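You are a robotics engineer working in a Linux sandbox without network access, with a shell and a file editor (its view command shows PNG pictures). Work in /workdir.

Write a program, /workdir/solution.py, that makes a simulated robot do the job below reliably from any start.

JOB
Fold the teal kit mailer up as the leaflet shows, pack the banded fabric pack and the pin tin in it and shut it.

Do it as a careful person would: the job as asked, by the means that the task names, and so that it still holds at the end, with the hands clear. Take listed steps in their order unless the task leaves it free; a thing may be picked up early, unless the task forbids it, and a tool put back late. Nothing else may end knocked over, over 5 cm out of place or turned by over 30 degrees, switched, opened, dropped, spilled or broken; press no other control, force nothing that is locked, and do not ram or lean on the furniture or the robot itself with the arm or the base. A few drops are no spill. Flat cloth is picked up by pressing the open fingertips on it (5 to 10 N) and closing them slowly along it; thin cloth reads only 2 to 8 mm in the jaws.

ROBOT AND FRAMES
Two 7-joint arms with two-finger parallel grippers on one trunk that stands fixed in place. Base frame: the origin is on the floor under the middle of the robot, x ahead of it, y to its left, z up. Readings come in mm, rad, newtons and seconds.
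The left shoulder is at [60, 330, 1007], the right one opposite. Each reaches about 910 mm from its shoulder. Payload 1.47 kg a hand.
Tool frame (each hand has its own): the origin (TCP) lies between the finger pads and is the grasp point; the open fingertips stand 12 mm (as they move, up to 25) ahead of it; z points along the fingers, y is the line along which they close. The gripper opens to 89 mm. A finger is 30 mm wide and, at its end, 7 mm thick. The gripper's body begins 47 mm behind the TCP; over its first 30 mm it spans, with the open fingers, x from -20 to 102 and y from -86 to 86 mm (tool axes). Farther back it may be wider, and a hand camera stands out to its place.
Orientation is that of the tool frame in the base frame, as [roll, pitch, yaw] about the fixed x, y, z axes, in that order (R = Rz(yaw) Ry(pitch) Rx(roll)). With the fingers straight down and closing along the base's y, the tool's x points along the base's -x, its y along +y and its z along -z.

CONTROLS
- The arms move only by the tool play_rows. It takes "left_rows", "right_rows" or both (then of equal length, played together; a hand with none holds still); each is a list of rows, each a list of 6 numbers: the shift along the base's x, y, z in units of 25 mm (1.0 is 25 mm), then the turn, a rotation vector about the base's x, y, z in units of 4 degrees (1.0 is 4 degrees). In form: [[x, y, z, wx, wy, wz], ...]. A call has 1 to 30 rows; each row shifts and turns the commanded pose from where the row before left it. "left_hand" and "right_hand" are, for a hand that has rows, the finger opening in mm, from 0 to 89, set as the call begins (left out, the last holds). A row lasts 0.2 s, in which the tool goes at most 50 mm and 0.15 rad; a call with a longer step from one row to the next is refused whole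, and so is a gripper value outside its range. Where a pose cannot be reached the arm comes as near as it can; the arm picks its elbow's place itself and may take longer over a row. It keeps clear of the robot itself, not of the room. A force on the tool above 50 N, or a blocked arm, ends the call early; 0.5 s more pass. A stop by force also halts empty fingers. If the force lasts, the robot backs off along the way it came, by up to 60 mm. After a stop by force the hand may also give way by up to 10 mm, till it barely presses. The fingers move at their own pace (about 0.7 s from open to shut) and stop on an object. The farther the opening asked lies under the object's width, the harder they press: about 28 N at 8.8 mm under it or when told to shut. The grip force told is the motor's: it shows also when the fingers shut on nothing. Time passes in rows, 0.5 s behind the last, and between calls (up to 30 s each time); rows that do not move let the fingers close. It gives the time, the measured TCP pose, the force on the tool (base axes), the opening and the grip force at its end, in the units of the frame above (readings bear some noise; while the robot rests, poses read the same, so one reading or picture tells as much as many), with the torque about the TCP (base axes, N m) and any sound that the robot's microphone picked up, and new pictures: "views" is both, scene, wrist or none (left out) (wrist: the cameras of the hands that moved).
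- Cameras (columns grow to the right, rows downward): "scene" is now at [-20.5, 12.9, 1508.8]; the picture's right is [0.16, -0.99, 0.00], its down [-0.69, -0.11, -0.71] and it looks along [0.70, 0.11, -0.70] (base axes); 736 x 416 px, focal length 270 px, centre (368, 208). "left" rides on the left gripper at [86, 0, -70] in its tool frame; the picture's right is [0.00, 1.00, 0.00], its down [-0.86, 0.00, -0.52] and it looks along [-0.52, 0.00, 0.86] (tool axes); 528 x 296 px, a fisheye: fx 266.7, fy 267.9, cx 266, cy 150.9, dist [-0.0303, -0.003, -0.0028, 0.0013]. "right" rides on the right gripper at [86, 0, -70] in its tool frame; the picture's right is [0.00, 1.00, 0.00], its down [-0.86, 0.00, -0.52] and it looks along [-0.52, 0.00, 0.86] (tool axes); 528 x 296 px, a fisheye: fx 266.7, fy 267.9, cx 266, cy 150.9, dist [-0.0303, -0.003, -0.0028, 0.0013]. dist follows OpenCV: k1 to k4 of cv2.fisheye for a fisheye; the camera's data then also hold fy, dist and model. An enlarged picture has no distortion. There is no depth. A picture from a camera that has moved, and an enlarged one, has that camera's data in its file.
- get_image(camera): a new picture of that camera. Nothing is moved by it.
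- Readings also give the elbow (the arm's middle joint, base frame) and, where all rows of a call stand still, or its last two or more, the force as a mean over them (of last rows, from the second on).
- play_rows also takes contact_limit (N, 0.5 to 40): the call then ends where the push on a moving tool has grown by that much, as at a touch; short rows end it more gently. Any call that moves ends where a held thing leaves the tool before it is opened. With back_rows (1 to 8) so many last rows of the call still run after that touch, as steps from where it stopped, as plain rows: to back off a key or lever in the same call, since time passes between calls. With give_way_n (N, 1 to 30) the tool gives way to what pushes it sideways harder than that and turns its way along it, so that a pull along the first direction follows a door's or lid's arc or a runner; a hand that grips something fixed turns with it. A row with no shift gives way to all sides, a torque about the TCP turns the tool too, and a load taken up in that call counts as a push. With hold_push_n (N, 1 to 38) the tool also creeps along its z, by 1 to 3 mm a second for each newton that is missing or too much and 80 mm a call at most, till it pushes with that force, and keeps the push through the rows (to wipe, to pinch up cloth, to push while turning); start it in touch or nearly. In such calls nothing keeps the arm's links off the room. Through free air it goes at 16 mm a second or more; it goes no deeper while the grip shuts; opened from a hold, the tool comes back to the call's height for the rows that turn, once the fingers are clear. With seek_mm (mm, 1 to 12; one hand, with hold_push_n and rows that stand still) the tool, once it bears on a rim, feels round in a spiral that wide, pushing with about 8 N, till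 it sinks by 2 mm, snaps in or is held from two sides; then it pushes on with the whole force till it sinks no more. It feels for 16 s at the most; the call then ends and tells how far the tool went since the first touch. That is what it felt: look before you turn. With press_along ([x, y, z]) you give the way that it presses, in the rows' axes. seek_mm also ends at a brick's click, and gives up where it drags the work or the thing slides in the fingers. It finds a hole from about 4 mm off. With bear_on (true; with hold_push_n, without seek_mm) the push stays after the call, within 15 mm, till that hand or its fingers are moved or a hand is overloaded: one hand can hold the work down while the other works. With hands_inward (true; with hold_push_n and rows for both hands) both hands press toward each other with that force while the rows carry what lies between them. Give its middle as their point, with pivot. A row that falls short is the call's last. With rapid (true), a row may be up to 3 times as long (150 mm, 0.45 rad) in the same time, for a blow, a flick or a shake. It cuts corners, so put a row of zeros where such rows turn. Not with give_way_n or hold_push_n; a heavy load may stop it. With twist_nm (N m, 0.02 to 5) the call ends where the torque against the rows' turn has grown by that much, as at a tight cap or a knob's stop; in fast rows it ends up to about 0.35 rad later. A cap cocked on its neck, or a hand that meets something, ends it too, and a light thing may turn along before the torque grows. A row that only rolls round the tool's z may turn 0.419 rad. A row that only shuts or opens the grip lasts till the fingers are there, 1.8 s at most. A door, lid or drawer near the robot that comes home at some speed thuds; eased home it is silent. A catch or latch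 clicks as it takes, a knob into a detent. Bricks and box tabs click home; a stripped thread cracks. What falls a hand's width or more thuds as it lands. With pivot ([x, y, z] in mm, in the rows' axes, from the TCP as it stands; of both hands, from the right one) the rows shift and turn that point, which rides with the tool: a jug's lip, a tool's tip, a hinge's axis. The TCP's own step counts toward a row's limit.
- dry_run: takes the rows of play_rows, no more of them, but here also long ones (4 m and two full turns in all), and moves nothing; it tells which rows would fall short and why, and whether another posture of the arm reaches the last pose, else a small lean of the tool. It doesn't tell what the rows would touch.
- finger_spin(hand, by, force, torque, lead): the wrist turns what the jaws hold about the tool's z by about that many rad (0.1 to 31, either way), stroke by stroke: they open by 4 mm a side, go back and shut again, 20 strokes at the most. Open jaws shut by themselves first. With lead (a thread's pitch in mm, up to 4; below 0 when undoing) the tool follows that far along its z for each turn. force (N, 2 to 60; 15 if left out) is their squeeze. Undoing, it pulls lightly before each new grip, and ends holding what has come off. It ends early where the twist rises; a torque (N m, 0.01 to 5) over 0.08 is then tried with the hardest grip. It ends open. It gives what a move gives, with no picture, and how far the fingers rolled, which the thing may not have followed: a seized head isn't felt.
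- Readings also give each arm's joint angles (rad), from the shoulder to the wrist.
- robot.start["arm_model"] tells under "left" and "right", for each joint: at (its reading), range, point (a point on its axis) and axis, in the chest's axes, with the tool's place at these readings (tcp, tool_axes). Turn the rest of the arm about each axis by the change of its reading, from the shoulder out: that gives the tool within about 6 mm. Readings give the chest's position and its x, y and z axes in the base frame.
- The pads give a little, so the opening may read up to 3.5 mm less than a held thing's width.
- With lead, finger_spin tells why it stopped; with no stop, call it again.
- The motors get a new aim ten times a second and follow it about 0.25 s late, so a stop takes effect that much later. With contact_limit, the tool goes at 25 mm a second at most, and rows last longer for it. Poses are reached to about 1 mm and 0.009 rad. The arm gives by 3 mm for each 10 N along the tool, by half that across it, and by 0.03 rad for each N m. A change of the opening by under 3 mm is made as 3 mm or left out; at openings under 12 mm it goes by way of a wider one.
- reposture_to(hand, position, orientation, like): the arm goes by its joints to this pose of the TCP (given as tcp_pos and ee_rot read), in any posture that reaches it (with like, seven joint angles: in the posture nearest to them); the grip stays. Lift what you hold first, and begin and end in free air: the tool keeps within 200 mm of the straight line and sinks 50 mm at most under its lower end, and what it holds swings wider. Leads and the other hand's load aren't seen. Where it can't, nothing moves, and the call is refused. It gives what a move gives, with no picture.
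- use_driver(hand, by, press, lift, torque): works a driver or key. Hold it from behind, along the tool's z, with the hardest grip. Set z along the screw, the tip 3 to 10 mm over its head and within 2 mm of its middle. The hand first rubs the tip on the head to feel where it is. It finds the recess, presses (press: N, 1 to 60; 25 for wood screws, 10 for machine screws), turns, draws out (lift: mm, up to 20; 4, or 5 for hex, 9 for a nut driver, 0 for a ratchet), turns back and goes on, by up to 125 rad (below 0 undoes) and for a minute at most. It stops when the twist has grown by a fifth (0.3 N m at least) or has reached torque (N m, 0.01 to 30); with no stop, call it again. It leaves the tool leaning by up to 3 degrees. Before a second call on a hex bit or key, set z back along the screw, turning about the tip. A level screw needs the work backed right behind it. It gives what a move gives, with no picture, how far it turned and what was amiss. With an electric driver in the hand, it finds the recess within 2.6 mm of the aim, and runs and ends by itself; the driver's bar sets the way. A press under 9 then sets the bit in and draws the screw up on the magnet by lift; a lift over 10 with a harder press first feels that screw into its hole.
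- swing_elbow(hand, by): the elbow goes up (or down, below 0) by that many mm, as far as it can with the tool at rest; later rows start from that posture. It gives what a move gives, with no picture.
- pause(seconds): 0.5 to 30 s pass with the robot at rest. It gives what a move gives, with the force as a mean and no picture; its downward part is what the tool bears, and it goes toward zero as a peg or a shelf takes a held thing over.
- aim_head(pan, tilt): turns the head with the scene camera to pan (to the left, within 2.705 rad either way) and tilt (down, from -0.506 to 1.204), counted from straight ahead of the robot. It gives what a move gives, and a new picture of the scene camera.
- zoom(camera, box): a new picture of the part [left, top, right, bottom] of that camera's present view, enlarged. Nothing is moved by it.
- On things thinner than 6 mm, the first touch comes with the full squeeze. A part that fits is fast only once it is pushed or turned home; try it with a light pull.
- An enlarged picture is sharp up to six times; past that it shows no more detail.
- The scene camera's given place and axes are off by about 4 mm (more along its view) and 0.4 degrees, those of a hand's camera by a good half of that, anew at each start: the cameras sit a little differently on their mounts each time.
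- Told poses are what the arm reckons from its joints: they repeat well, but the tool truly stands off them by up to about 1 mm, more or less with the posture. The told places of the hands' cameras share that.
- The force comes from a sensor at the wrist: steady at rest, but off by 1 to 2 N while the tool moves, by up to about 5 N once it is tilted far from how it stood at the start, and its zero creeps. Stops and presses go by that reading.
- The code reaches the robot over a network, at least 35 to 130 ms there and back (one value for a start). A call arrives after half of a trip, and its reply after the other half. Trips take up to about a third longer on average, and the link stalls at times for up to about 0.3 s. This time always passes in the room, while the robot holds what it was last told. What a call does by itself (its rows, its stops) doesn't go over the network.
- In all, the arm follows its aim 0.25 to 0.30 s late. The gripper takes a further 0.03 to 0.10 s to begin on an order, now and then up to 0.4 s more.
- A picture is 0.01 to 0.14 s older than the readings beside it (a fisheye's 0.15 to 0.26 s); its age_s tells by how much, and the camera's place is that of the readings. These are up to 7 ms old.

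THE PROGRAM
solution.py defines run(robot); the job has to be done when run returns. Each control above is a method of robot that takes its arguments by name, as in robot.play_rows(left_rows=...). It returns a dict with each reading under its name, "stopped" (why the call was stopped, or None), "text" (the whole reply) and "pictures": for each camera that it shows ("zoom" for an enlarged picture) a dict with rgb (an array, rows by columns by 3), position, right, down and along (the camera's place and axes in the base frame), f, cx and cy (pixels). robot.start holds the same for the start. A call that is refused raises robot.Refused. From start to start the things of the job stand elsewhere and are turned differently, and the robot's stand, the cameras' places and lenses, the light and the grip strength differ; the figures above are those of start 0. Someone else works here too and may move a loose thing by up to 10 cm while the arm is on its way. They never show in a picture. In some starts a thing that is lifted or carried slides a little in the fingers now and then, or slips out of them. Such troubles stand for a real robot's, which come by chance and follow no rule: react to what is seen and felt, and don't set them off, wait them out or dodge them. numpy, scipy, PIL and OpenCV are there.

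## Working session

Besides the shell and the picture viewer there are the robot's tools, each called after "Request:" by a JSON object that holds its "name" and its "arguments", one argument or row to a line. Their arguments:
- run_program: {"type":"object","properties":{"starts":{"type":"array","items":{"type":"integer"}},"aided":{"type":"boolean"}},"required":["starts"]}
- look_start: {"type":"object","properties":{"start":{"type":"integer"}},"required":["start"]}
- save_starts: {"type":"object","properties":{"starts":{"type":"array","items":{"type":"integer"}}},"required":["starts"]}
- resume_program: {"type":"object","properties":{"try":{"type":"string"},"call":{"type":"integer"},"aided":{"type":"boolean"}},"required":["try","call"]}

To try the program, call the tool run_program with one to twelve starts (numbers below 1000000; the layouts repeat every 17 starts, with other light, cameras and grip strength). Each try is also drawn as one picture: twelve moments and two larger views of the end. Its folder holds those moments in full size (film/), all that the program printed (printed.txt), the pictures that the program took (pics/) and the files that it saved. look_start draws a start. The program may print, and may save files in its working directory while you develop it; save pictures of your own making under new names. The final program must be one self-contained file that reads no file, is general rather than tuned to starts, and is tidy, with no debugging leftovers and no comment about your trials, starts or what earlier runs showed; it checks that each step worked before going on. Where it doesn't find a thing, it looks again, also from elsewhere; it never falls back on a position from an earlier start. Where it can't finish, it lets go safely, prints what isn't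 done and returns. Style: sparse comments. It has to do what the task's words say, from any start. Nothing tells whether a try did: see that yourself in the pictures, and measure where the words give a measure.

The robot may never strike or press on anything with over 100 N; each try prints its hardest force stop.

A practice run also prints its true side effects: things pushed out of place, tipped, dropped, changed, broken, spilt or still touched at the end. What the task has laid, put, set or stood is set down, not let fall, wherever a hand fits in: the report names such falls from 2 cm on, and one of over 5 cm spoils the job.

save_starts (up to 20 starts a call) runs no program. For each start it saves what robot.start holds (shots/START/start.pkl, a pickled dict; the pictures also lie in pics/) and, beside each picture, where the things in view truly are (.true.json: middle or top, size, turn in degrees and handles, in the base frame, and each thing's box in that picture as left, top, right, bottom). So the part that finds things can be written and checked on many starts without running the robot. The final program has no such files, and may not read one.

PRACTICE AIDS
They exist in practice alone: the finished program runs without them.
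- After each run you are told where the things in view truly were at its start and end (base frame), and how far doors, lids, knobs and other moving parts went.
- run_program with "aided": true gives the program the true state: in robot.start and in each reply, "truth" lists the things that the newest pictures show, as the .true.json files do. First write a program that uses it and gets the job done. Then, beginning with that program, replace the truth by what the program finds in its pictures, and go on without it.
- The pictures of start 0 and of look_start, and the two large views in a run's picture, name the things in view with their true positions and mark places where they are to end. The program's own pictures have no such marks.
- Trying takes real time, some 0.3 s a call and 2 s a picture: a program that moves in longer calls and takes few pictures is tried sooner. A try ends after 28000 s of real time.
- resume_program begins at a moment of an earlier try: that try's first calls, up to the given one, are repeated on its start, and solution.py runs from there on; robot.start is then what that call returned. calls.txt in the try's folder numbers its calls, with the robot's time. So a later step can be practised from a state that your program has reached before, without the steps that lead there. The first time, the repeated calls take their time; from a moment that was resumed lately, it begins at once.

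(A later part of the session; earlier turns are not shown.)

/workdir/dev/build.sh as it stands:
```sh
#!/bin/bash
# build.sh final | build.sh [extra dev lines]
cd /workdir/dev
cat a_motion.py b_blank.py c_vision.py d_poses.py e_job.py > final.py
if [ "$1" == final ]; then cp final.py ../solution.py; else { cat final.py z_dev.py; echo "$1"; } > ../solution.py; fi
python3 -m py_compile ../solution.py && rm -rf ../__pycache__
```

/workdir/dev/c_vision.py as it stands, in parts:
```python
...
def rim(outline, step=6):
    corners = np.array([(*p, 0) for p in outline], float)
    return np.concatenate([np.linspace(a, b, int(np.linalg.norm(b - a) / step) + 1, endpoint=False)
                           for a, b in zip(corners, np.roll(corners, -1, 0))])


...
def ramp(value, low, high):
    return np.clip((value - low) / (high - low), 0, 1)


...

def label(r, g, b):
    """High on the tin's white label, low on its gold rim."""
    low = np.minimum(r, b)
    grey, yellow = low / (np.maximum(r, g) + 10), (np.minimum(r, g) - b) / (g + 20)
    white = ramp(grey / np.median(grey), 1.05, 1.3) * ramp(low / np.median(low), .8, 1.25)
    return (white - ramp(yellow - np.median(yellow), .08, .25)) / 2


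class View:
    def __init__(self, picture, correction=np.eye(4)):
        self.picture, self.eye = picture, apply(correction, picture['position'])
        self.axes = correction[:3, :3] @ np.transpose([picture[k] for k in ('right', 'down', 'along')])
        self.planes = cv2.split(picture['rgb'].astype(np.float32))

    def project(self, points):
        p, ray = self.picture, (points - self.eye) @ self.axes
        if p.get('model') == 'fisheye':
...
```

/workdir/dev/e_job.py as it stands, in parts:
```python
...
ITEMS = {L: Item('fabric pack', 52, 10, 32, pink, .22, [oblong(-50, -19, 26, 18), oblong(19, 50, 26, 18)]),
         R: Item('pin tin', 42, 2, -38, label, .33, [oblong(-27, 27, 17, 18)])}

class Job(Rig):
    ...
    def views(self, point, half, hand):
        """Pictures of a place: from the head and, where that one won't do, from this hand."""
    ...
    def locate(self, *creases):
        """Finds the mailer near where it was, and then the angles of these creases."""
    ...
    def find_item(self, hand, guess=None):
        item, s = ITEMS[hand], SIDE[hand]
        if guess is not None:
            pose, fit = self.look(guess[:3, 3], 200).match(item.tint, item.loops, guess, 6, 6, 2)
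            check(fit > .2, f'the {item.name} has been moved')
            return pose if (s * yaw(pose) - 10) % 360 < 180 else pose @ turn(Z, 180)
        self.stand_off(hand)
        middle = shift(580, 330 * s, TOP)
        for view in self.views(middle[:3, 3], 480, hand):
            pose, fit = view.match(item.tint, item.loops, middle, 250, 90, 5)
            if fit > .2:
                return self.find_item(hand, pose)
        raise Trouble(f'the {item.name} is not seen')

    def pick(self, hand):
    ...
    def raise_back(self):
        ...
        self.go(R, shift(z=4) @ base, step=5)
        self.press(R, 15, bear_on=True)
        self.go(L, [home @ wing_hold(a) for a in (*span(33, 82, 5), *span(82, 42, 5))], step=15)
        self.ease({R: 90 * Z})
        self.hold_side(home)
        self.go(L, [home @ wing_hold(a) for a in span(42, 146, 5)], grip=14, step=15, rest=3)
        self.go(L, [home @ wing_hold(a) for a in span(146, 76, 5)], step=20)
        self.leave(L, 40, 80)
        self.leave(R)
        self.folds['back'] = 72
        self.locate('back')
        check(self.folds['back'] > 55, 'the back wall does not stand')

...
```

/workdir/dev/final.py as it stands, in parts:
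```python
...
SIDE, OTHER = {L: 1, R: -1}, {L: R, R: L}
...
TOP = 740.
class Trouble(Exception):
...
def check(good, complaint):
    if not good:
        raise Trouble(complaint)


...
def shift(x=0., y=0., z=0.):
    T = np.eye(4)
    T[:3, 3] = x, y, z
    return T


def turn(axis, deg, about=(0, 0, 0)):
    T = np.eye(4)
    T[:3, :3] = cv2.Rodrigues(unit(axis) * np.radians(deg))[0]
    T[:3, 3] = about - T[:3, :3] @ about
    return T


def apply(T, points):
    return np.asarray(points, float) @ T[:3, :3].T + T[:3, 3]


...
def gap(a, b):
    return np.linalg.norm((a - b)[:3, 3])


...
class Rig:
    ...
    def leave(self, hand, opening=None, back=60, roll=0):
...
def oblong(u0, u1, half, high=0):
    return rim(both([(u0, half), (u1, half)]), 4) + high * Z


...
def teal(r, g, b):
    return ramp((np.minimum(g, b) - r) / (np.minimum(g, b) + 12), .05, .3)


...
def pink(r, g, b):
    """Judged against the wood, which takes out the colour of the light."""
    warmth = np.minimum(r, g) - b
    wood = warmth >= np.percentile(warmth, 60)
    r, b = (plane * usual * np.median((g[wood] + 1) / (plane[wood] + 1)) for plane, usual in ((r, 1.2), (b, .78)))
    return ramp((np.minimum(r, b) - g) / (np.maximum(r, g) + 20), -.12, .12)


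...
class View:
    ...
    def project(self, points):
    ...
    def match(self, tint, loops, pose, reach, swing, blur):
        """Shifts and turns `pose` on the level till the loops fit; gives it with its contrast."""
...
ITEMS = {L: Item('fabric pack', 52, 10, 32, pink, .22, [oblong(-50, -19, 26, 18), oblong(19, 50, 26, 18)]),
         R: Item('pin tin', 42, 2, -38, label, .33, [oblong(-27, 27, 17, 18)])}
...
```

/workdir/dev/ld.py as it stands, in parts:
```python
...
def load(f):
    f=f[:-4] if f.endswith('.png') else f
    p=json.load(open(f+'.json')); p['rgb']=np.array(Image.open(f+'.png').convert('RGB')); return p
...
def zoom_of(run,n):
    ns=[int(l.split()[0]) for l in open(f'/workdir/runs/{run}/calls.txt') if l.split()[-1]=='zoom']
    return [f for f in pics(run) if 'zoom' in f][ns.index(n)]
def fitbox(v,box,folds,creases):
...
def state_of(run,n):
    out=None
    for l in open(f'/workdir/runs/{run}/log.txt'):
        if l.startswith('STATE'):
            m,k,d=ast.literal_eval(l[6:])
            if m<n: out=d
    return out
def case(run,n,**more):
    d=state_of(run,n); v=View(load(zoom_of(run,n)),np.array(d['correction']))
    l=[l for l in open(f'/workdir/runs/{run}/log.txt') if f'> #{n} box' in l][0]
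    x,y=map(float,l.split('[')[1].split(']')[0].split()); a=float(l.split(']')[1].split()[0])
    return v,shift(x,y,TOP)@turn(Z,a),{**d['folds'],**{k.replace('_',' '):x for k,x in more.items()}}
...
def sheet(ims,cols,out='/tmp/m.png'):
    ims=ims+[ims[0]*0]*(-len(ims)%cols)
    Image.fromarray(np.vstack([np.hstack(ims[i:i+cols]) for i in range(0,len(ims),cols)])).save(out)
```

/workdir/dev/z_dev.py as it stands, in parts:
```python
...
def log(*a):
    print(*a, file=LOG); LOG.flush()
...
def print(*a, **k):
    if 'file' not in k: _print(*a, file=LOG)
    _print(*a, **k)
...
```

```bash
cd /workdir/dev; for f in /tmp/o1.txt /tmp/o2.txt; do grep "blur" $f | python3 -c "
import sys,re
for l in sys.stdin:
    b=re.findall(r\"\('(\w+)', '(\w+)', np.float64\((.*?)\), np.float64\((.*?)\), (.*?)\)\",l)
    print(l[0],[x for x in b if float(x[2])>5.1 or float(x[3])>3][:8], l.split('close err')[1].strip())
"; done
cat > /tmp/b.py <<'E'
import sys; sys.path.insert(0,'/workdir/dev')
from t_tin import *
import os
res=[]
for k in [*range(17),*range(100,160)]:
    st=pickle.load(open(f'/workdir/shots/{k}/start.pkl','rb')); v=View(st['pictures']['scene'])
    tr={t['name']:t for t in json.load(open(f'/workdir/shots/{k}/pics/000_scene.true.json'))['things']}
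    t=tr.get('pin tin')
    if t: res.append((k,*[round(float(v.match(tt,it.loops,shift(*t['centre'][:2],TOP)@turn(Z,t['yaw']),15,4,3)[1]),2) for tt in (A,E)]))
print(len(res)); print(sorted(res,key=lambda r:r[1])[:12]); print(sorted(res,key=lambda r:r[2])[:12])
E
python3 /tmp/b.py
```

```text
A [('wide', '060_start109', '5.3', '0.1', '0.37'), ('wide', '060_start102', '15.8', '89.3', '0.2')] [4.7 1.1]
B [('wide', '049_start10', '6.1', '0.1', '0.29'), ('wide', '049_start12', '5.2', '0.1', '0.27'), ('wide', '052_start2', '6.3', '0.6', '0.23'), ('wide', '052_start2', '6.4', '0.7', '0.24'), ('wide', '056_start23', '5.9', '0.1', '0.27'), ('wide', '056_start25', '5.4', '0.1', '0.26'), ('wide', '056_start26', '7.1', '0.6', '0.25'), ('wide', '060_start109', '7.3', '0.1', '0.32')] [5.  1.1]
C [('wide', '049_start3', '245.8', '29.4', '0.31'), ('wide', '052_start3', '244.3', '29.4', '0.3'), ('wide', '056_start26', '5.4', '0.1', '0.3'), ('wide', '056_start27', '205.2', '29.4', '0.29'), ('wide', '060_start109', '5.8', '0.1', '0.36'), ('wide', '060_start138', '248.8', '29.4', '0.31'), ('wide', '060_start102', '281.3', '29.4', '0.2')] [5.  1.1]
D [('wide', '056_start18', '16.5', '89.9', '0.29'), ('wide', '056_start26', '5.4', '0.1', '0.38'), ('wide', '060_start109', '6.2', '0.1', '0.4')] [4.7 1.1]
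E [] [4.7 1.1]
F [] [4.7 1.1]
77
[(117, 0.27, 0.27), (113, 0.28, 0.25), (130, 0.29, 0.27), (134, 0.29, 0.28), (16, 0.3, 0.26), (147, 0.3, 0.29), (150, 0.3, 0.29), (4, 0.31, 0.34), (100, 0.31, 0.3), (154, 0.31, 0.31), (6, 0.32, 0.29), (12, 0.32, 0.36)]
[(2, 0.38, 0.25), (111, 0.37, 0.25), (113, 0.28, 0.25), (16, 0.3, 0.26), (117, 0.27, 0.27), (130, 0.29, 0.27), (134, 0.29, 0.28), (6, 0.32, 0.29), (147, 0.3, 0.29), (150, 0.3, 0.29), (100, 0.31, 0.3), (110, 0.32, 0.31)]
```

```bash
cd /workdir/dev; python3 - <<'E'
import re
s=open('c_vision.py').read()
old=s[s.index('def label(r, g, b):'):s.index('class View:')]
new='''def label(r, g, b):
    """High on the tin's white label, low on its gold rim."""
    light, yellow = np.minimum(r, b), (np.minimum(r, g) - b) / (g + 20)
    light, yellow = light / np.median(light), yellow - np.median(yellow)
    return (ramp(light, .9, 1.35) * ramp(-yellow, -.06, .06) - ramp(yellow, .03, .22)) / 2


'''
open('c_vision.py','w').write(s.replace(old,new))
s=open('e_job.py').read()
s=s.replace("label, .33,","label, .39,")
s=s.replace("""            if fit > .2:
                return self.find_item(hand, pose)
""","""            if fit > .2:
                with suppress(Trouble):
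                    return self.find_item(hand, pose)
""")
open('e_job.py','w').write(s)
E
./build.sh ""; for t in "pink reach 250" "pink reach 6" "pink reach 55" "teal reach 120" "teal reach 220" "dark reach"; do echo "$t:"; grep -H "match $t" ../runs/060_*/log.txt | sed 's/.*start\([0-9]*\).*fit \([0-9.]*\).*/\2(\1)/' | sort | head -8 | tr '\n' ' '; echo; done
```

```text
pink reach 250:
0.086(138) 0.284(138) 0.318(138) 0.439(156) 0.444(157) 0.463(113) 0.474(102) 0.483(146) 
pink reach 6:
0.373(138) 0.396(138) 0.452(138) 0.453(138) 0.475(157) 0.512(156) 0.515(113) 0.533(156) 
pink reach 55:
0.378(102) 0.401(156) 0.404(146) 0.405(143) 0.407(113) 0.408(138) 0.416(109) 0.430(157) 
teal reach 120:
0.087(109) 0.099(113) 0.099(156) 0.106(109) 0.113(109) 0.114(156) 0.117(102) 0.118(113) 
teal reach 220:
0.100(109) 0.160(138) 0.160(156) 0.173(143) 0.176(113) 0.201(102) 0.204(146) 0.206(157) 
dark reach:
0.652(102) 0.661(138) 0.672(113) 0.679(109) 0.684(102) 0.685(146) 0.686(109) 0.698(143) 
```

```bash
cd /workdir/runs; grep -n -B8 -A14 "fit 0.086" 060_start138/log.txt | cut -c1-190; grep -n -B3 -A3 "teal reach 120.*fit 0.\(087\|099\|10\)" 060_start*/log.txt | grep "match teal\|> #" | cut -c1-210
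```

```text
6-   = match dark reach 22 -> [7.5 4.5 0. ] yaw 0.0 fit 0.714 (0.0s)
7-   = match dark reach 22 -> [7.5 6.8 0. ] yaw 0.0 fit 0.661 (0.0s)
8-#7 t14 _run_code.calibrate l p[400. 361. 980.] F[0. 0. 0.] w0.0 r p[ 400. -360.  980.] F[ 0.  0. -0.] w0.0 
9-#8 t16 calibrate.stand_off l p[ 339.  470. 1000.] F[-0. -0.  0.] w0.0 r p[ 340. -470. 1000.] F[0. 0. 0.] w0.0 
10-== #9 set_aside ('left',)
11-STATE (9, ('set_aside', 'left'), {'correction': [[0.99999, 0.00228, 0.00414, -14.32949], [-0.0023, 0.99999, 0.00305, -6.89486], [-0.00414, -0.00306, 0.99999, 6.74164], [0.0, 0.0, 0.0, 1.0
12-#10 t18 pick.park l p[400. 360. 980.] F[ 0.  0. -0.] w0.0 
13-#11 t20 find_item.stand_off l p[ 340.  470. 1000.] F[0. 0. 0.] w0.0 
14:   = match pink reach 250 -> [800.3 498.8 740. ] yaw 0.4 fit 0.086 (1.9s)
15-#13 t24 find_item.views l p[ 580.  189. 1040.] F[0. 0. 0.] w0.0 
16-#15 t27 find_item.views l p[340. 470. 999.] F[ 0. -0. -0.] w0.0 
17-   = match pink reach 250 -> [573.8 269.7 740. ] yaw -20.1 fit 0.318 (2.7s)
18-   = match pink reach 6 -> [570.2 268.2 740. ] yaw -20.1 fit 0.396 (0.0s)
19-   > #16 fabric pack [570.2 268.2] 159.9 err [-0.8 -0.8] -0.1
20-   > #16 fabric pack [570.2 268.2] 159.9 err [-0.8 -0.8] -0.1
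21-#17 t33 set_aside.pick l p[574. 267. 877.] F[0. 0. 0.] w79.6 
22-   = match pink reach 6 -> [570.2 268.2 740. ] yaw 159.9 fit 0.453 (0.0s)
23-   > #18 fabric pack [570.2 268.2] 159.9 err [-0.8 -0.8] -0.1
24-#19 t34 set_aside.pick l p[574. 267. 792.] F[ 0.  0. -0.] w79.6 
25-#20 t36 set_aside.pick l p[574. 267. 768.] F[-0.  0.  0.] w79.6 
26-#21 t38 pick.grip l p[574. 267. 768.] F[0. 0. 0.] w52.0 
27-#22 t42 _run_code.set_aside l p[477. 468. 780.] F[-0.  0. -0.] w52.0 
28-#23 t44 _run_code.set_aside l p[478. 467. 768.] F[-1.  0.  2.] w52.0 
060_start109/log.txt:139:   = match teal reach 120 -> [477.5   2.8 740. ] yaw 0.5 fit 0.106 (1.2s)
060_start109/log.txt-140-   = match teal reach 6 -> [477.5  -3.2 740. ] yaw 0.5 fit 0.158 (0.0s)
060_start109/log.txt-141-   > #111 box [477.5  -3.2] 0.5 err [-0.5 -2.2] -0.5 est bac=70 | 
060_start109/log.txt:165:   = match teal reach 120 -> [473.   -3.8 740. ] yaw 1.1 fit 0.087 (1.3s)
060_start109/log.txt-166-   = match teal reach 6 -> [477.   -3.8 740. ] yaw 1.1 fit 0.170 (0.0s)
060_start109/log.txt-167-   > #131 box [477.   -3.8] 1.1 err [ 0.  -1.8] 0.1 est bac=91 | lbear=-21 rbear=-21
060_start113/log.txt:173:   = match teal reach 120 -> [474.   -0.9 740. ] yaw 1.1 fit 0.099 (1.5s)
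060_start113/log.txt-174-   = match teal reach 6 -> [475.   -0.4 740. ] yaw 0.9 fit 0.255 (0.0s)
060_start113/log.txt-175-   > #137 box [475.   -0.4] 0.9 err [-1.  -0.4] -0.1 est bac=90 | lbear=-20 rbear=-20
060_start156/log.txt:189:   = match teal reach 120 -> [472.5   1.  740. ] yaw 1.7 fit 0.099 (1.6s)
060_start156/log.txt-190-   = match teal reach 6 -> [475.    0.5 740. ] yaw 1.1 fit 0.246 (0.0s)
060_start156/log.txt-191-   > #149 box [475.    0.5] 1.1 err [0.  0.5] 0.1 est bac=91 | lbear=-21 rbear=-21
```

```bash
cd /workdir/dev; cat > /tmp/a.py <<'E'
import sys; sys.path.insert(0,'/workdir/dev')
from ld import *
run='060_start138'
c=np.array(state_of(run,12)['correction'])
ims=[]
for n in (12,16):
    v=View(load(zoom_of(run,n)),c)
    ims.append(v.picture['rgb']); t=pink(*v.planes); ims.append(np.dstack([np.uint8(t*255)]*3))
run='060_start109'
for n in (111,131):
    v=View(load(zoom_of(run,n)),c)
    ims.append(v.picture['rgb']); t=teal(*v.planes); ims.append(np.dstack([np.uint8(t*255)]*3))
sheet(ims,2)
E
python3 /tmp/a.py
```

```text
(no output)
```

View /tmp/m.png

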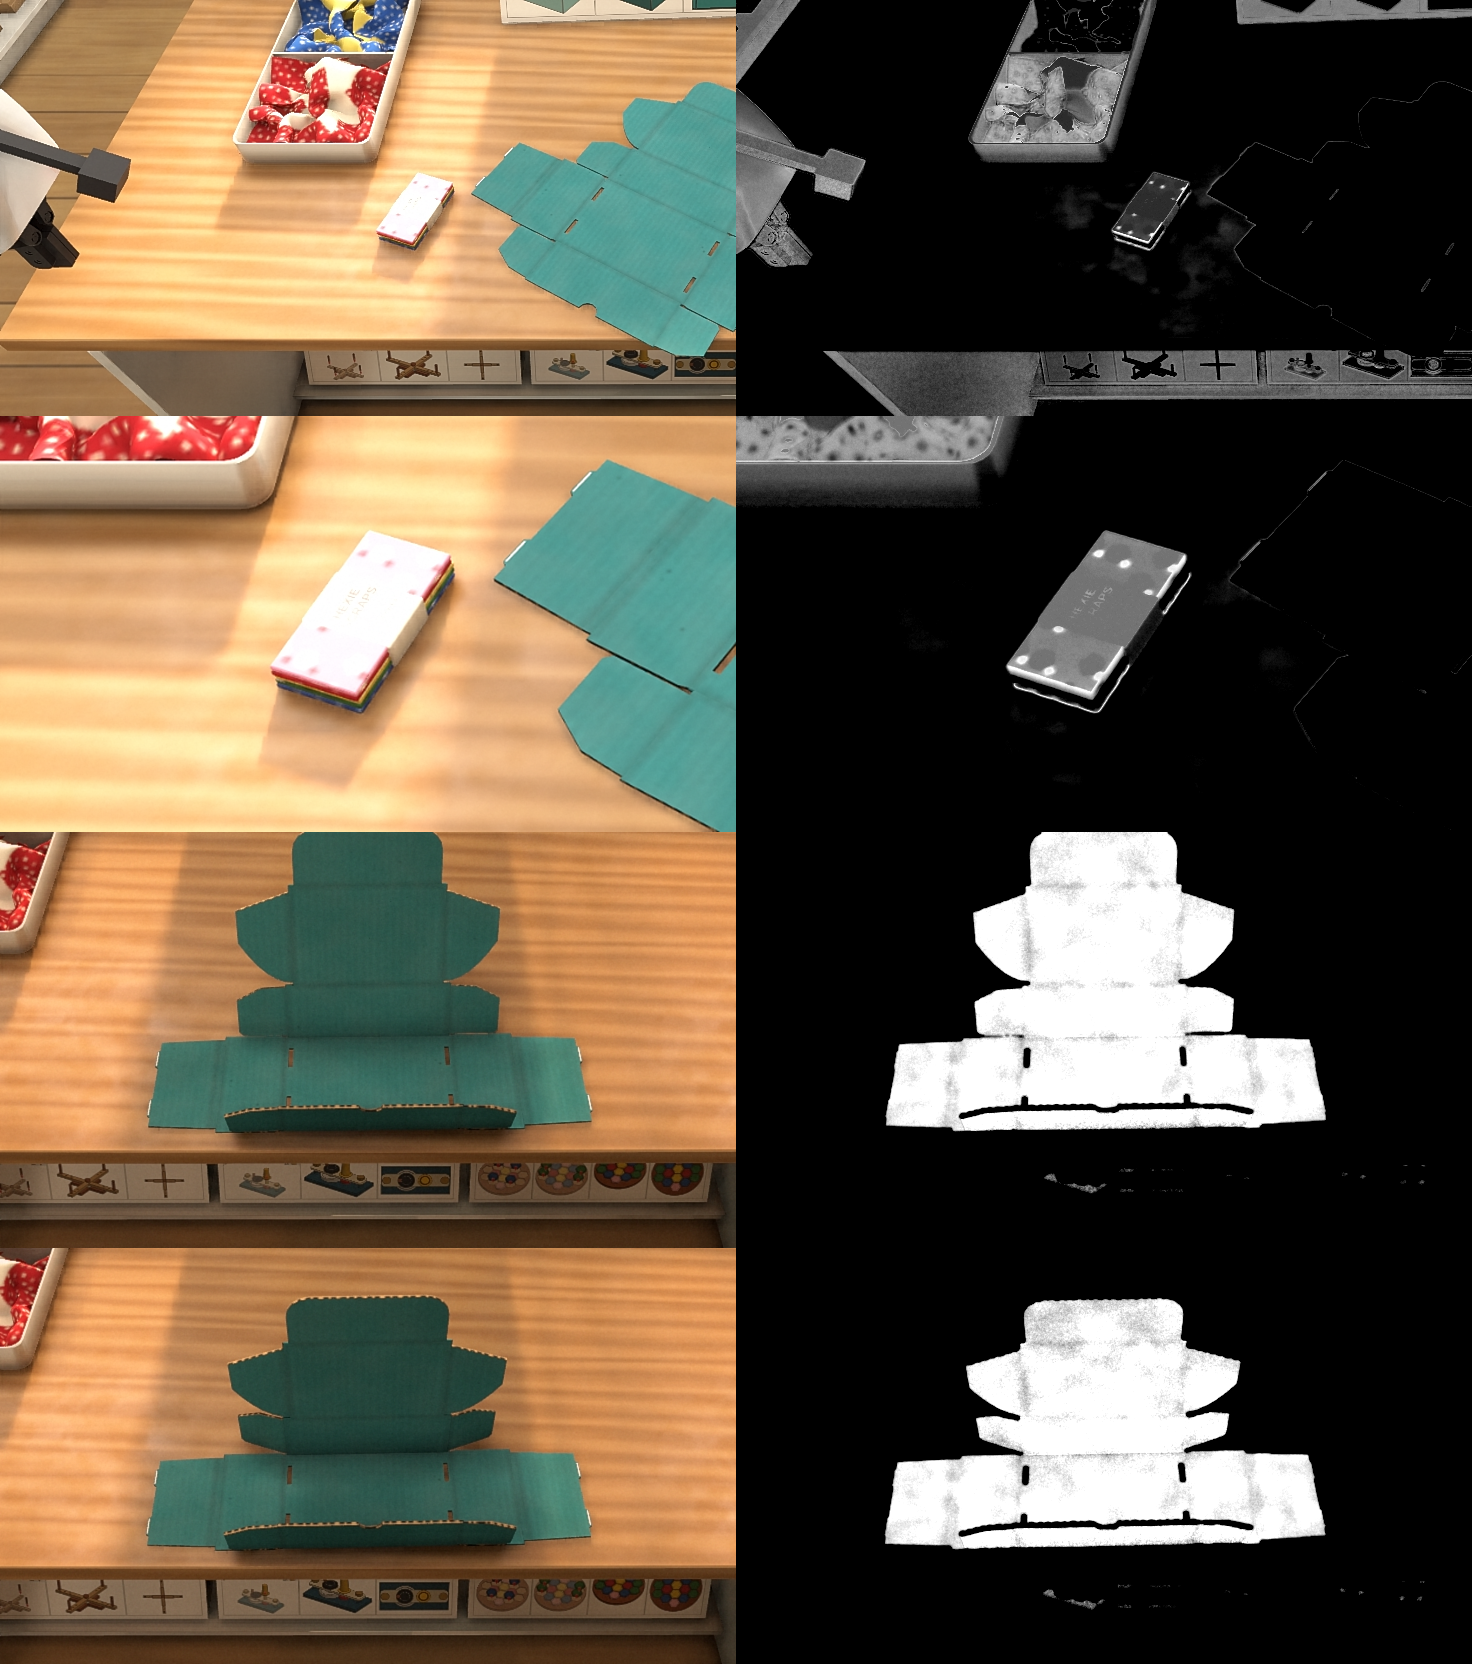

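```bash
cd /workdir/dev; cat > t_tiles.py <<'E'
from ld import *
import re,os,sys,time
hand=sys.argv[1]; it=ITEMS[hand]; s=SIDE[hand]
cases=[]
for run in sorted(glob.glob('/workdir/runs/0[456]*')):
    run=run.split('/')[-1]
    if run[:3] not in ('052','056','060'): continue
    lines=open(f'/workdir/runs/{run}/log.txt').read().split('\n')
    zs=[int(l.split()[0]) for l in open(f'/workdir/runs/{run}/calls.txt') if l.split()[-1]=='zoom']
    wide=False
    for i,l in enumerate(lines):
        if f'match {it.tint.__name__} reach 250' in l: wide=True
        m=re.match(r'\s+> #(\d+) '+it.name+r' \[(.*?)\] (\S+) err \[(.*?)\] (\S+)',l)
        if m and wide:
            n=int(m[1]); wide=False
            p=np.array(m[2].split(),float)-np.array(m[4].split(),float); a=float(m[3])-float(m[5])
            cases.append((run,zoom_of(run,max(z for z in zs if z<n)),np.array(state_of(run,n)['correction']),shift(*p,TOP)@turn(Z,a)))
def paint(v,c,T):
    h=(60,36) if hand==L else (38,28)
    im=v.picture['rgb'].copy(); poly=cv2.convexHull(np.int32(v.project(apply(T,np.r_[oblong(-h[0],h[0],h[1],0),oblong(-h[0],h[0],h[1],20)]))))[:,0]
    m=np.zeros(im.shape[:2],np.uint8); cv2.fillPoly(m,[poly],1)
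    return View({**v.picture,'rgb':cv2.inpaint(im,m,3,cv2.INPAINT_TELEA)},c)
def search(v):
    return max((v.match(it.tint,it.loops,shift(x,s*y,TOP),85,90,5) for x in (420,580,740) for y in (170,330,490)),key=lambda f:f[1])
tr,fa=[],[]
for run,f,c,T in cases:
    v=View(load(f),c); t=time.time(); p,fit=search(v); t=time.time()-t
    if gap(p,T)>5: print('bad',run,gap(p,T),fit)
    tr.append((round(float(fit),2),run)); q,ff=search(paint(v,c,T)); fa.append((round(float(ff),2),run,q[:2,3].round().tolist()))
print(len(cases),t,sorted(tr)[:5],sorted(fa)[-6:])
E
(timeout 570 python3 t_tiles.py left > /tmp/o1.txt 2>&1 &  timeout 570 python3 t_tiles.py right > /tmp/o2.txt 2>&1; wait); cat /tmp/o1.txt /tmp/o2.txt | cut -c1-900
```

```text
48 3.3655588626861572 [(0.26, '060_start138'), (0.28, '060_start138'), (0.37, '056_start26'), (0.4, '056_start26'), (0.42, '056_start32')] [(0.16, '060_start113', [349.0, 144.0]), (0.16, '060_start146', [349.0, 179.0]), (0.16, '060_start146', [349.0, 179.0]), (0.16, '060_start157', [349.0, 206.0]), (0.16, '060_start157', [350.0, 207.0]), (0.17, '060_start113', [349.0, 144.0])]
54 1.0002284049987793 [(0.36, '056_start28'), (0.36, '060_start156'), (0.37, '060_start113'), (0.37, '060_start138'), (0.38, '052_start2')] [(0.16, '056_start28', [660.0, -200.0]), (0.16, '060_start146', [405.0, -359.0]), (0.16, '060_start157', [407.0, -324.0]), (0.17, '056_start22', [771.0, -146.0]), (0.17, '060_start157', [815.0, -112.0]), (0.18, '056_start32', [774.0, -166.0])]
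```

```bash
cd /workdir/dev; python3 - <<'E'
s=open('e_job.py').read()
old=s[s.index("        middle = shift(580, 330 * s, TOP)\n"):s.index("        raise Trouble(f'the {item.name} is not seen')")]
new='''        tiles = [shift(x, s * y, TOP) for x in (420, 580, 740) for y in (170, 330, 490)]
        for view in self.views(tiles[4][:3, 3], 480, hand):
            pose, fit = max((view.match(item.tint, item.loops, tile, 85, 90, 5) for tile in tiles), key=lambda f: f[1])
            if fit > .21:
                with suppress(Trouble):
                    return self.find_item(hand, pose)
'''
s=s.replace(old,new)
old="""        self.leave(R)
        self.locate('back')
        check(self.folds['back'] > 83"""
assert old in s
s=s.replace(old,"""        self.leave(R)
        self.folds['back'] = 88
        self.locate('back')
        check(self.folds['back'] > 83""")
open('e_job.py','w').write(s)
E
cat > /tmp/a.py <<'E'
import sys; sys.path.insert(0,'/workdir/dev')
from ld import *
for run,n in (('060_start109',131),('060_start113',137),('060_start156',149)):
    v,box,folds=case(run,n)
    for b in (70,88): print(run,b,end=' '); fitbox(v,box,{**folds,'back':b},['back'])
v,box,folds=case('060_start109',111)
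for b in (72,88): fitbox(v,box,{**folds,'back':b},['back'])
E
./build.sh ""; python3 /tmp/a.py; cat sum.sh; cat /tmp/s14.txt | cut -c1-900
```

```text
060_start109 70 [477.   -3.8] 1.1 0.087 0.17 {'back': 91}
060_start109 88 [477.   -3.9] 0.9 0.123 0.169 {'back': 91}
060_start113 70 [475.   -0.9] 0.9 0.099 0.256 {'back': 90}
060_start113 88 [475.   -0.6] 0.8 0.145 0.255 {'back': 90}
060_start156 70 [475.    0.6] 1.0 0.1 0.246 {'back': 91}
060_start156 88 [475.    0.9] 1.0 0.141 0.246 {'back': 91}
[477.5  -3.1] 0.5 0.107 0.158 {'back': 70}
[477.5  -3.3] 0.3 0.087 0.158 {'back': 70}
#!/bin/bash
# sum.sh run [pattern]
for d in /workdir/runs/$1*; do echo "--- $(basename $d)"; grep -E "${2:-^==|   >|!!|Trouble}" $d/log.txt | sed 's/; the commanded.*//; s/approached as far as the arm can//' | awk '/^==/{h=$2" "$3 $4 $5; next} {print substr(h" "$0,1,210); h="  "}' ; done
START=(('fold_tuck',), {'correction': [[1.0, 0.00135, -0.00188, 2.27153], [-0.00136, 0.99999, -0.00507, 9.50526], [0.00187, 0.00508, 0.99999, 2.69383], [0.0, 0.0, 0.0, 1.0]], 'edge': 397.0, 'box': [[0.9996, 0.0286, 0.0, 476.9888], [-0.0286, 0.9996, 0.0, -0.6664], [0.0, 0.0, 1.0, 740.0], [0.0, 0.0, 0.0, 1.0]], 'folds': {'front': 90, 'back': 90, 'right back ear': 88, 'right front ear': 89, 'left back ear': 86, 'left front ear': 89, 'left outer': 90, 'left top': 90, 'left inner': 90, 'right outer': 90, 'right top': 90, 'right inner': 90, 'left wing': 95, 'right wing': 95}})
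```

Request:
{"name": "run_program", "arguments": {
  "starts": [102,144,117,150,153,111,130,134,147,100,110,154],
  "aided": true
}}

```text
start 102: the program ran to its end; ended at 975 s after 443 calls; force stops 0; side effects: none; picture: runs/061_start102/film.png
truly, at the start (base frame, mm): teal kit mailer middle [599.0, 100.0, 741.0], turned -86.0 degrees; banded fabric pack middle [642.0, 407.0, 749.0], turned -108.0 degrees; teal kit mailer inside top [603.0, 101.0, 743.0], turned -86.0 degrees; pin tin middle [687.0, -250.0, 749.0], turned -109.0 degrees; teal kit mailer left front ear middle [505.0, 204.0, 741.0], turned to -0.0 degrees (shut 90.0, open 0.0); teal kit mailer front wall middle [511.0, 95.0, 741.0], turned to 0.0 degrees (shut 90.0, open 0.0); teal kit mailer left wall top middle [589.0, 255.0, 741.0], turned to 0.0 degrees (shut 90.0, open 0.0); teal kit mailer left outer wall middle [591.0, 220.0, 741.0], turned to -0.0 degrees (shut 90.0, open 0.0); teal kit mailer left inner wall middle [586.0, 289.0, 741.0], turned to 0.0 degrees (shut 90.0, open 0.0); teal kit mailer right front ear middle [520.0, -15.0, 741.0], turned to -0.0 degrees (shut 90.0, open 0.0); teal kit mailer left back ear middle [678.0, 216.0, 741.0], turned to 0.0 degrees (shut 90.0, open 0.0)
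truly, at the end (base frame, mm): teal kit mailer middle [526.0, -6.0, 741.0], turned -90.0 degrees; banded fabric pack middle [529.0, 23.0, 752.0], turned -179.0 degrees; teal kit mailer inside top [530.0, -6.0, 743.0], turned -90.0 degrees; pin tin middle [527.0, -44.0, 752.0], turned -1.0 degrees; teal kit mailer right wall top middle [525.0, -91.0, 805.0], turned to 77.9 degrees (shut 90.0, open 0.0); teal kit mailer right front ear middle [493.0, -91.0, 772.0], turned to 89.5 degrees (shut 90.0, open 0.0); teal kit mailer left wall top middle [526.0, 79.0, 805.0], turned to 88.4 degrees (shut 90.0, open 0.0); teal kit mailer right outer wall middle [525.0, -95.0, 773.0], turned to 89.7 degrees (shut 90.0, open 0.0); teal kit mailer left front ear middle [494.0, 79.0, 772.0], turned to 89.5 degrees (shut 90.0, open 0.0); teal kit mailer right inner wall middle [525.0, -88.0, 775.0], turned to 101.3 degrees (shut 90.0, open 0.0); teal kit mailer right lid wing middle [526.0, -80.0, 780.0], turned to 97.7 degrees (shut 90.0, open 0.0); teal kit mailer left outer wall middle [526.0, 82.0, 773.0], turned to 89.6 degrees (shut 90.0, open 0.0); teal kit mailer left inner wall middle [526.0, 75.0, 774.0], turned to 91.0 degrees (shut 90.0, open 0.0); teal kit mailer left lid wing middle [527.0, 67.0, 780.0], turned to 99.1 degrees (shut 90.0, open 0.0); teal kit mailer left back ear middle [557.0, 79.0, 771.0], turned to 89.5 degrees (shut 90.0, open 0.0); teal kit mailer lid middle [526.0, -6.0, 803.0], turned to 90.5 degrees (shut 90.0, open 0.0)
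truly, parts that move: teal kit mailer left front ear turns from 90 (shut) to 0 (open) degrees: -0 at the start, -10 to 159.6 on the way, 89.5 at the end; teal kit mailer front wall turns from 90 (shut) to 0 (open) degrees: 0 at the start, 0 to 139.7 on the way, 89.3 at the end; teal kit mailer left wall top turns from 90 (shut) to 0 (open) degrees: 0 at the start, 0 to 98.7 on the way, 88.4 at the end; teal kit mailer left outer wall turns from 90 (shut) to 0 (open) degrees: -0 at the start, -0 to 90.4 on the way, 89.6 at the end; teal kit mailer left inner wall turns from 90 (shut) to 0 (open) degrees: 0 at the start, -0.1 to 110.8 on the way, 91 at the end; teal kit mailer right front ear turns from 90 (shut) to 0 (open) degrees: -0 at the start, -10 to 160.5 on the way, 89.5 at the end; teal kit mailer left back ear turns from 90 (shut) to 0 (open) degrees: 0 at the start, -41.2 to 158.5 on the way, 89.5 at the end; teal kit mailer right inner wall turns from 90 (shut) to 0 (open) degrees: 0 at the start, 0 to 108.3 on the way, 101.3 at the end
The mailer is folded, packed and shut.

start 144: the program ran to its end; ended at 939 s after 455 calls; force stops 0; side effects: none; picture: runs/061_start144/film.png
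truly, at the start (base frame, mm): teal kit mailer middle [511.0, 30.0, 741.0], turned -69.0 degrees; banded fabric pack middle [550.0, 365.0, 749.0], turned -146.0 degrees; teal kit mailer inside top [515.0, 32.0, 743.0], turned -69.0 degrees; pin tin middle [645.0, -233.0, 749.0], turned -73.0 degrees; teal kit mailer left inner wall middle [443.0, 207.0, 741.0], turned to 0.0 degrees (shut 90.0, open 0.0); teal kit mailer left wall top middle [455.0, 175.0, 741.0], turned to 0.0 degrees (shut 90.0, open 0.0); teal kit mailer left outer wall middle [468.0, 143.0, 741.0], turned to -0.0 degrees (shut 90.0, open 0.0); teal kit mailer left back ear middle [552.0, 164.0, 741.0], turned to 0.0 degrees (shut 90.0, open 0.0); teal kit mailer left front ear middle [391.0, 102.0, 741.0], turned to -0.0 degrees (shut 90.0, open 0.0); teal kit mailer left lid wing middle [638.0, 187.0, 741.0], turned to 0.0 degrees (shut 90.0, open 0.0); teal kit mailer back wall middle [593.0, 62.0, 741.0], turned to -0.0 degrees (shut 90.0, open 0.0); teal kit mailer front wall middle [429.0, -1.0, 741.0], turned to 0.0 degrees (shut 90.0, open 0.0); teal kit mailer lid middle [674.0, 93.0, 741.0], turned to -0.0 degrees (shut 90.0, open 0.0); teal kit mailer tuck flap middle [751.0, 123.0, 741.0], turned to -0.0 degrees (shut 90.0, open 0.0); teal kit mailer right back ear middle [631.0, -41.0, 741.0], turned to 0.0 degrees (shut 90.0, open 0.0); teal kit mailer right outer wall middle [554.0, -82.0, 741.0], turned to -0.0 degrees (shut 90.0, open 0.0)
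truly, at the end (base frame, mm): teal kit mailer middle [487.0, 2.0, 741.0], turned -91.0 degrees; banded fabric pack middle [491.0, 33.0, 752.0], turned -178.0 degrees; teal kit mailer inside top [491.0, 2.0, 743.0], turned -91.0 degrees; pin tin middle [487.0, -33.0, 752.0], turned -1.0 degrees; teal kit mailer left wall top middle [488.0, 88.0, 804.0], turned to 90.9 degrees (shut 90.0, open 0.0); teal kit mailer right wall top middle [486.0, -83.0, 804.0], turned to 92.9 degrees (shut 90.0, open 0.0); teal kit mailer left front ear middle [456.0, 88.0, 772.0], turned to 89.5 degrees (shut 90.0, open 0.0); teal kit mailer left outer wall middle [488.0, 91.0, 773.0], turned to 89.6 degrees (shut 90.0, open 0.0); teal kit mailer right front ear middle [454.0, -82.0, 772.0], turned to 89.5 degrees (shut 90.0, open 0.0); teal kit mailer right outer wall middle [486.0, -86.0, 773.0], turned to 89.6 degrees (shut 90.0, open 0.0); teal kit mailer left inner wall middle [488.0, 84.0, 773.0], turned to 88.5 degrees (shut 90.0, open 0.0); teal kit mailer left lid wing middle [488.0, 76.0, 781.0], turned to 98.6 degrees (shut 90.0, open 0.0); teal kit mailer right inner wall middle [486.0, -79.0, 773.0], turned to 86.5 degrees (shut 90.0, open 0.0); teal kit mailer right lid wing middle [486.0, -71.0, 781.0], turned to 99.5 degrees (shut 90.0, open 0.0); teal kit mailer left back ear middle [519.0, 87.0, 771.0], turned to 89.5 degrees (shut 90.0, open 0.0); teal kit mailer right back ear middle [517.0, -83.0, 771.0], turned to 89.5 degrees (shut 90.0, open 0.0)
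truly, parts that move: teal kit mailer left inner wall turns from 90 (shut) to 0 (open) degrees: 0 at the start, 0 to 108.3 on the way, 88.5 at the end; teal kit mailer left wall top turns from 90 (shut) to 0 (open) degrees: 0 at the start, 0 to 98.9 on the way, 90.9 at the end; teal kit mailer left outer wall turns from 90 (shut) to 0 (open) degrees: -0 at the start, -0 to 90.4 on the way, 89.6 at the end; teal kit mailer left back ear turns from 90 (shut) to 0 (open) degrees: 0 at the start, -41 to 158.9 on the way, 89.5 at the end; teal kit mailer left front ear turns from 90 (shut) to 0 (open) degrees: -0 at the start, -3 to 159.2 on the way, 89.5 at the end; teal kit mailer left lid wing turns from 90 (shut) to 0 (open) degrees: 0 at the start, 0 to 165.7 on the way, 98.6 at the end; teal kit mailer back wall turns from 90 (shut) to 0 (open) degrees: -0 at the start, -0.1 to 151 on the way, 91 at the end; teal kit mailer front wall turns from 90 (shut) to 0 (open) degrees: 0 at the start, 0 to 136.1 on the way, 89.3 at the end
Trouble: stopped in row 5 (right hand): the force on the tool changed by as much as was asked; the commanded pose now lies on the row's line, as far along as the tool got
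The mailer is folded, packed and shut.

start 117: the program ran to its end; ended at 1003 s after 461 calls; force stops 0; side effects: none; picture: runs/061_start117/film.png
truly, at the start (base frame, mm): teal kit mailer middle [598.0, -109.0, 741.0], turned -28.0 degrees; banded fabric pack middle [574.0, 272.0, 749.0], turned 92.0 degrees; teal kit mailer inside top [599.0, -105.0, 743.0], turned -28.0 degrees; pin tin middle [645.0, -364.0, 749.0], turned -65.0 degrees; teal kit mailer front wall middle [556.0, -186.0, 741.0], turned to 0.0 degrees (shut 90.0, open 0.0); teal kit mailer right front ear middle [654.0, -237.0, 741.0], turned to -0.0 degrees (shut 90.0, open 0.0); teal kit mailer left front ear middle [460.0, -134.0, 741.0], turned to -0.0 degrees (shut 90.0, open 0.0); teal kit mailer right outer wall middle [704.0, -165.0, 741.0], turned to -0.0 degrees (shut 90.0, open 0.0); teal kit mailer right wall top middle [734.0, -181.0, 741.0], turned to 0.0 degrees (shut 90.0, open 0.0); teal kit mailer right inner wall middle [765.0, -198.0, 741.0], turned to 0.0 degrees (shut 90.0, open 0.0); teal kit mailer left inner wall middle [430.0, -20.0, 741.0], turned to 0.0 degrees (shut 90.0, open 0.0); teal kit mailer left outer wall middle [491.0, -53.0, 741.0], turned to -0.0 degrees (shut 90.0, open 0.0); teal kit mailer left wall top middle [461.0, -36.0, 741.0], turned to 0.0 degrees (shut 90.0, open 0.0); teal kit mailer back wall middle [639.0, -31.0, 741.0], turned to -0.0 degrees (shut 90.0, open 0.0); teal kit mailer right back ear middle [735.0, -84.0, 741.0], turned to 0.0 degrees (shut 90.0, open 0.0); teal kit mailer left back ear middle [541.0, 19.0, 741.0], turned to 0.0 degrees (shut 90.0, open 0.0)
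truly, at the end (base frame, mm): teal kit mailer middle [485.0, 0.0, 741.0], turned -91.0 degrees; banded fabric pack middle [487.0, 32.0, 752.0], turned 3.0 degrees; teal kit mailer inside top [489.0, 0.0, 743.0], turned -91.0 degrees; pin tin middle [482.0, -36.0, 752.0], turned 0.0 degrees; teal kit mailer right wall top middle [483.0, -86.0, 804.0], turned to 93.1 degrees (shut 90.0, open 0.0); teal kit mailer left wall top middle [487.0, 85.0, 804.0], turned to 92.1 degrees (shut 90.0, open 0.0); teal kit mailer left front ear middle [455.0, 85.0, 772.0], turned to 89.5 degrees (shut 90.0, open 0.0); teal kit mailer right front ear middle [451.0, -85.0, 772.0], turned to 89.5 degrees (shut 90.0, open 0.0); teal kit mailer right outer wall middle [483.0, -89.0, 773.0], turned to 89.6 degrees (shut 90.0, open 0.0); teal kit mailer left outer wall middle [487.0, 88.0, 773.0], turned to 89.6 degrees (shut 90.0, open 0.0); teal kit mailer right inner wall middle [483.0, -82.0, 773.0], turned to 86.2 degrees (shut 90.0, open 0.0); teal kit mailer left inner wall middle [486.0, 81.0, 773.0], turned to 87.2 degrees (shut 90.0, open 0.0); teal kit mailer right lid wing middle [484.0, -74.0, 780.0], turned to 97.9 degrees (shut 90.0, open 0.0); teal kit mailer left lid wing middle [487.0, 73.0, 780.0], turned to 98.8 degrees (shut 90.0, open 0.0); teal kit mailer right back ear middle [514.0, -86.0, 771.0], turned to 89.5 degrees (shut 90.0, open 0.0); teal kit mailer left back ear middle [517.0, 84.0, 771.0], turned to 89.5 degrees (shut 90.0, open 0.0)
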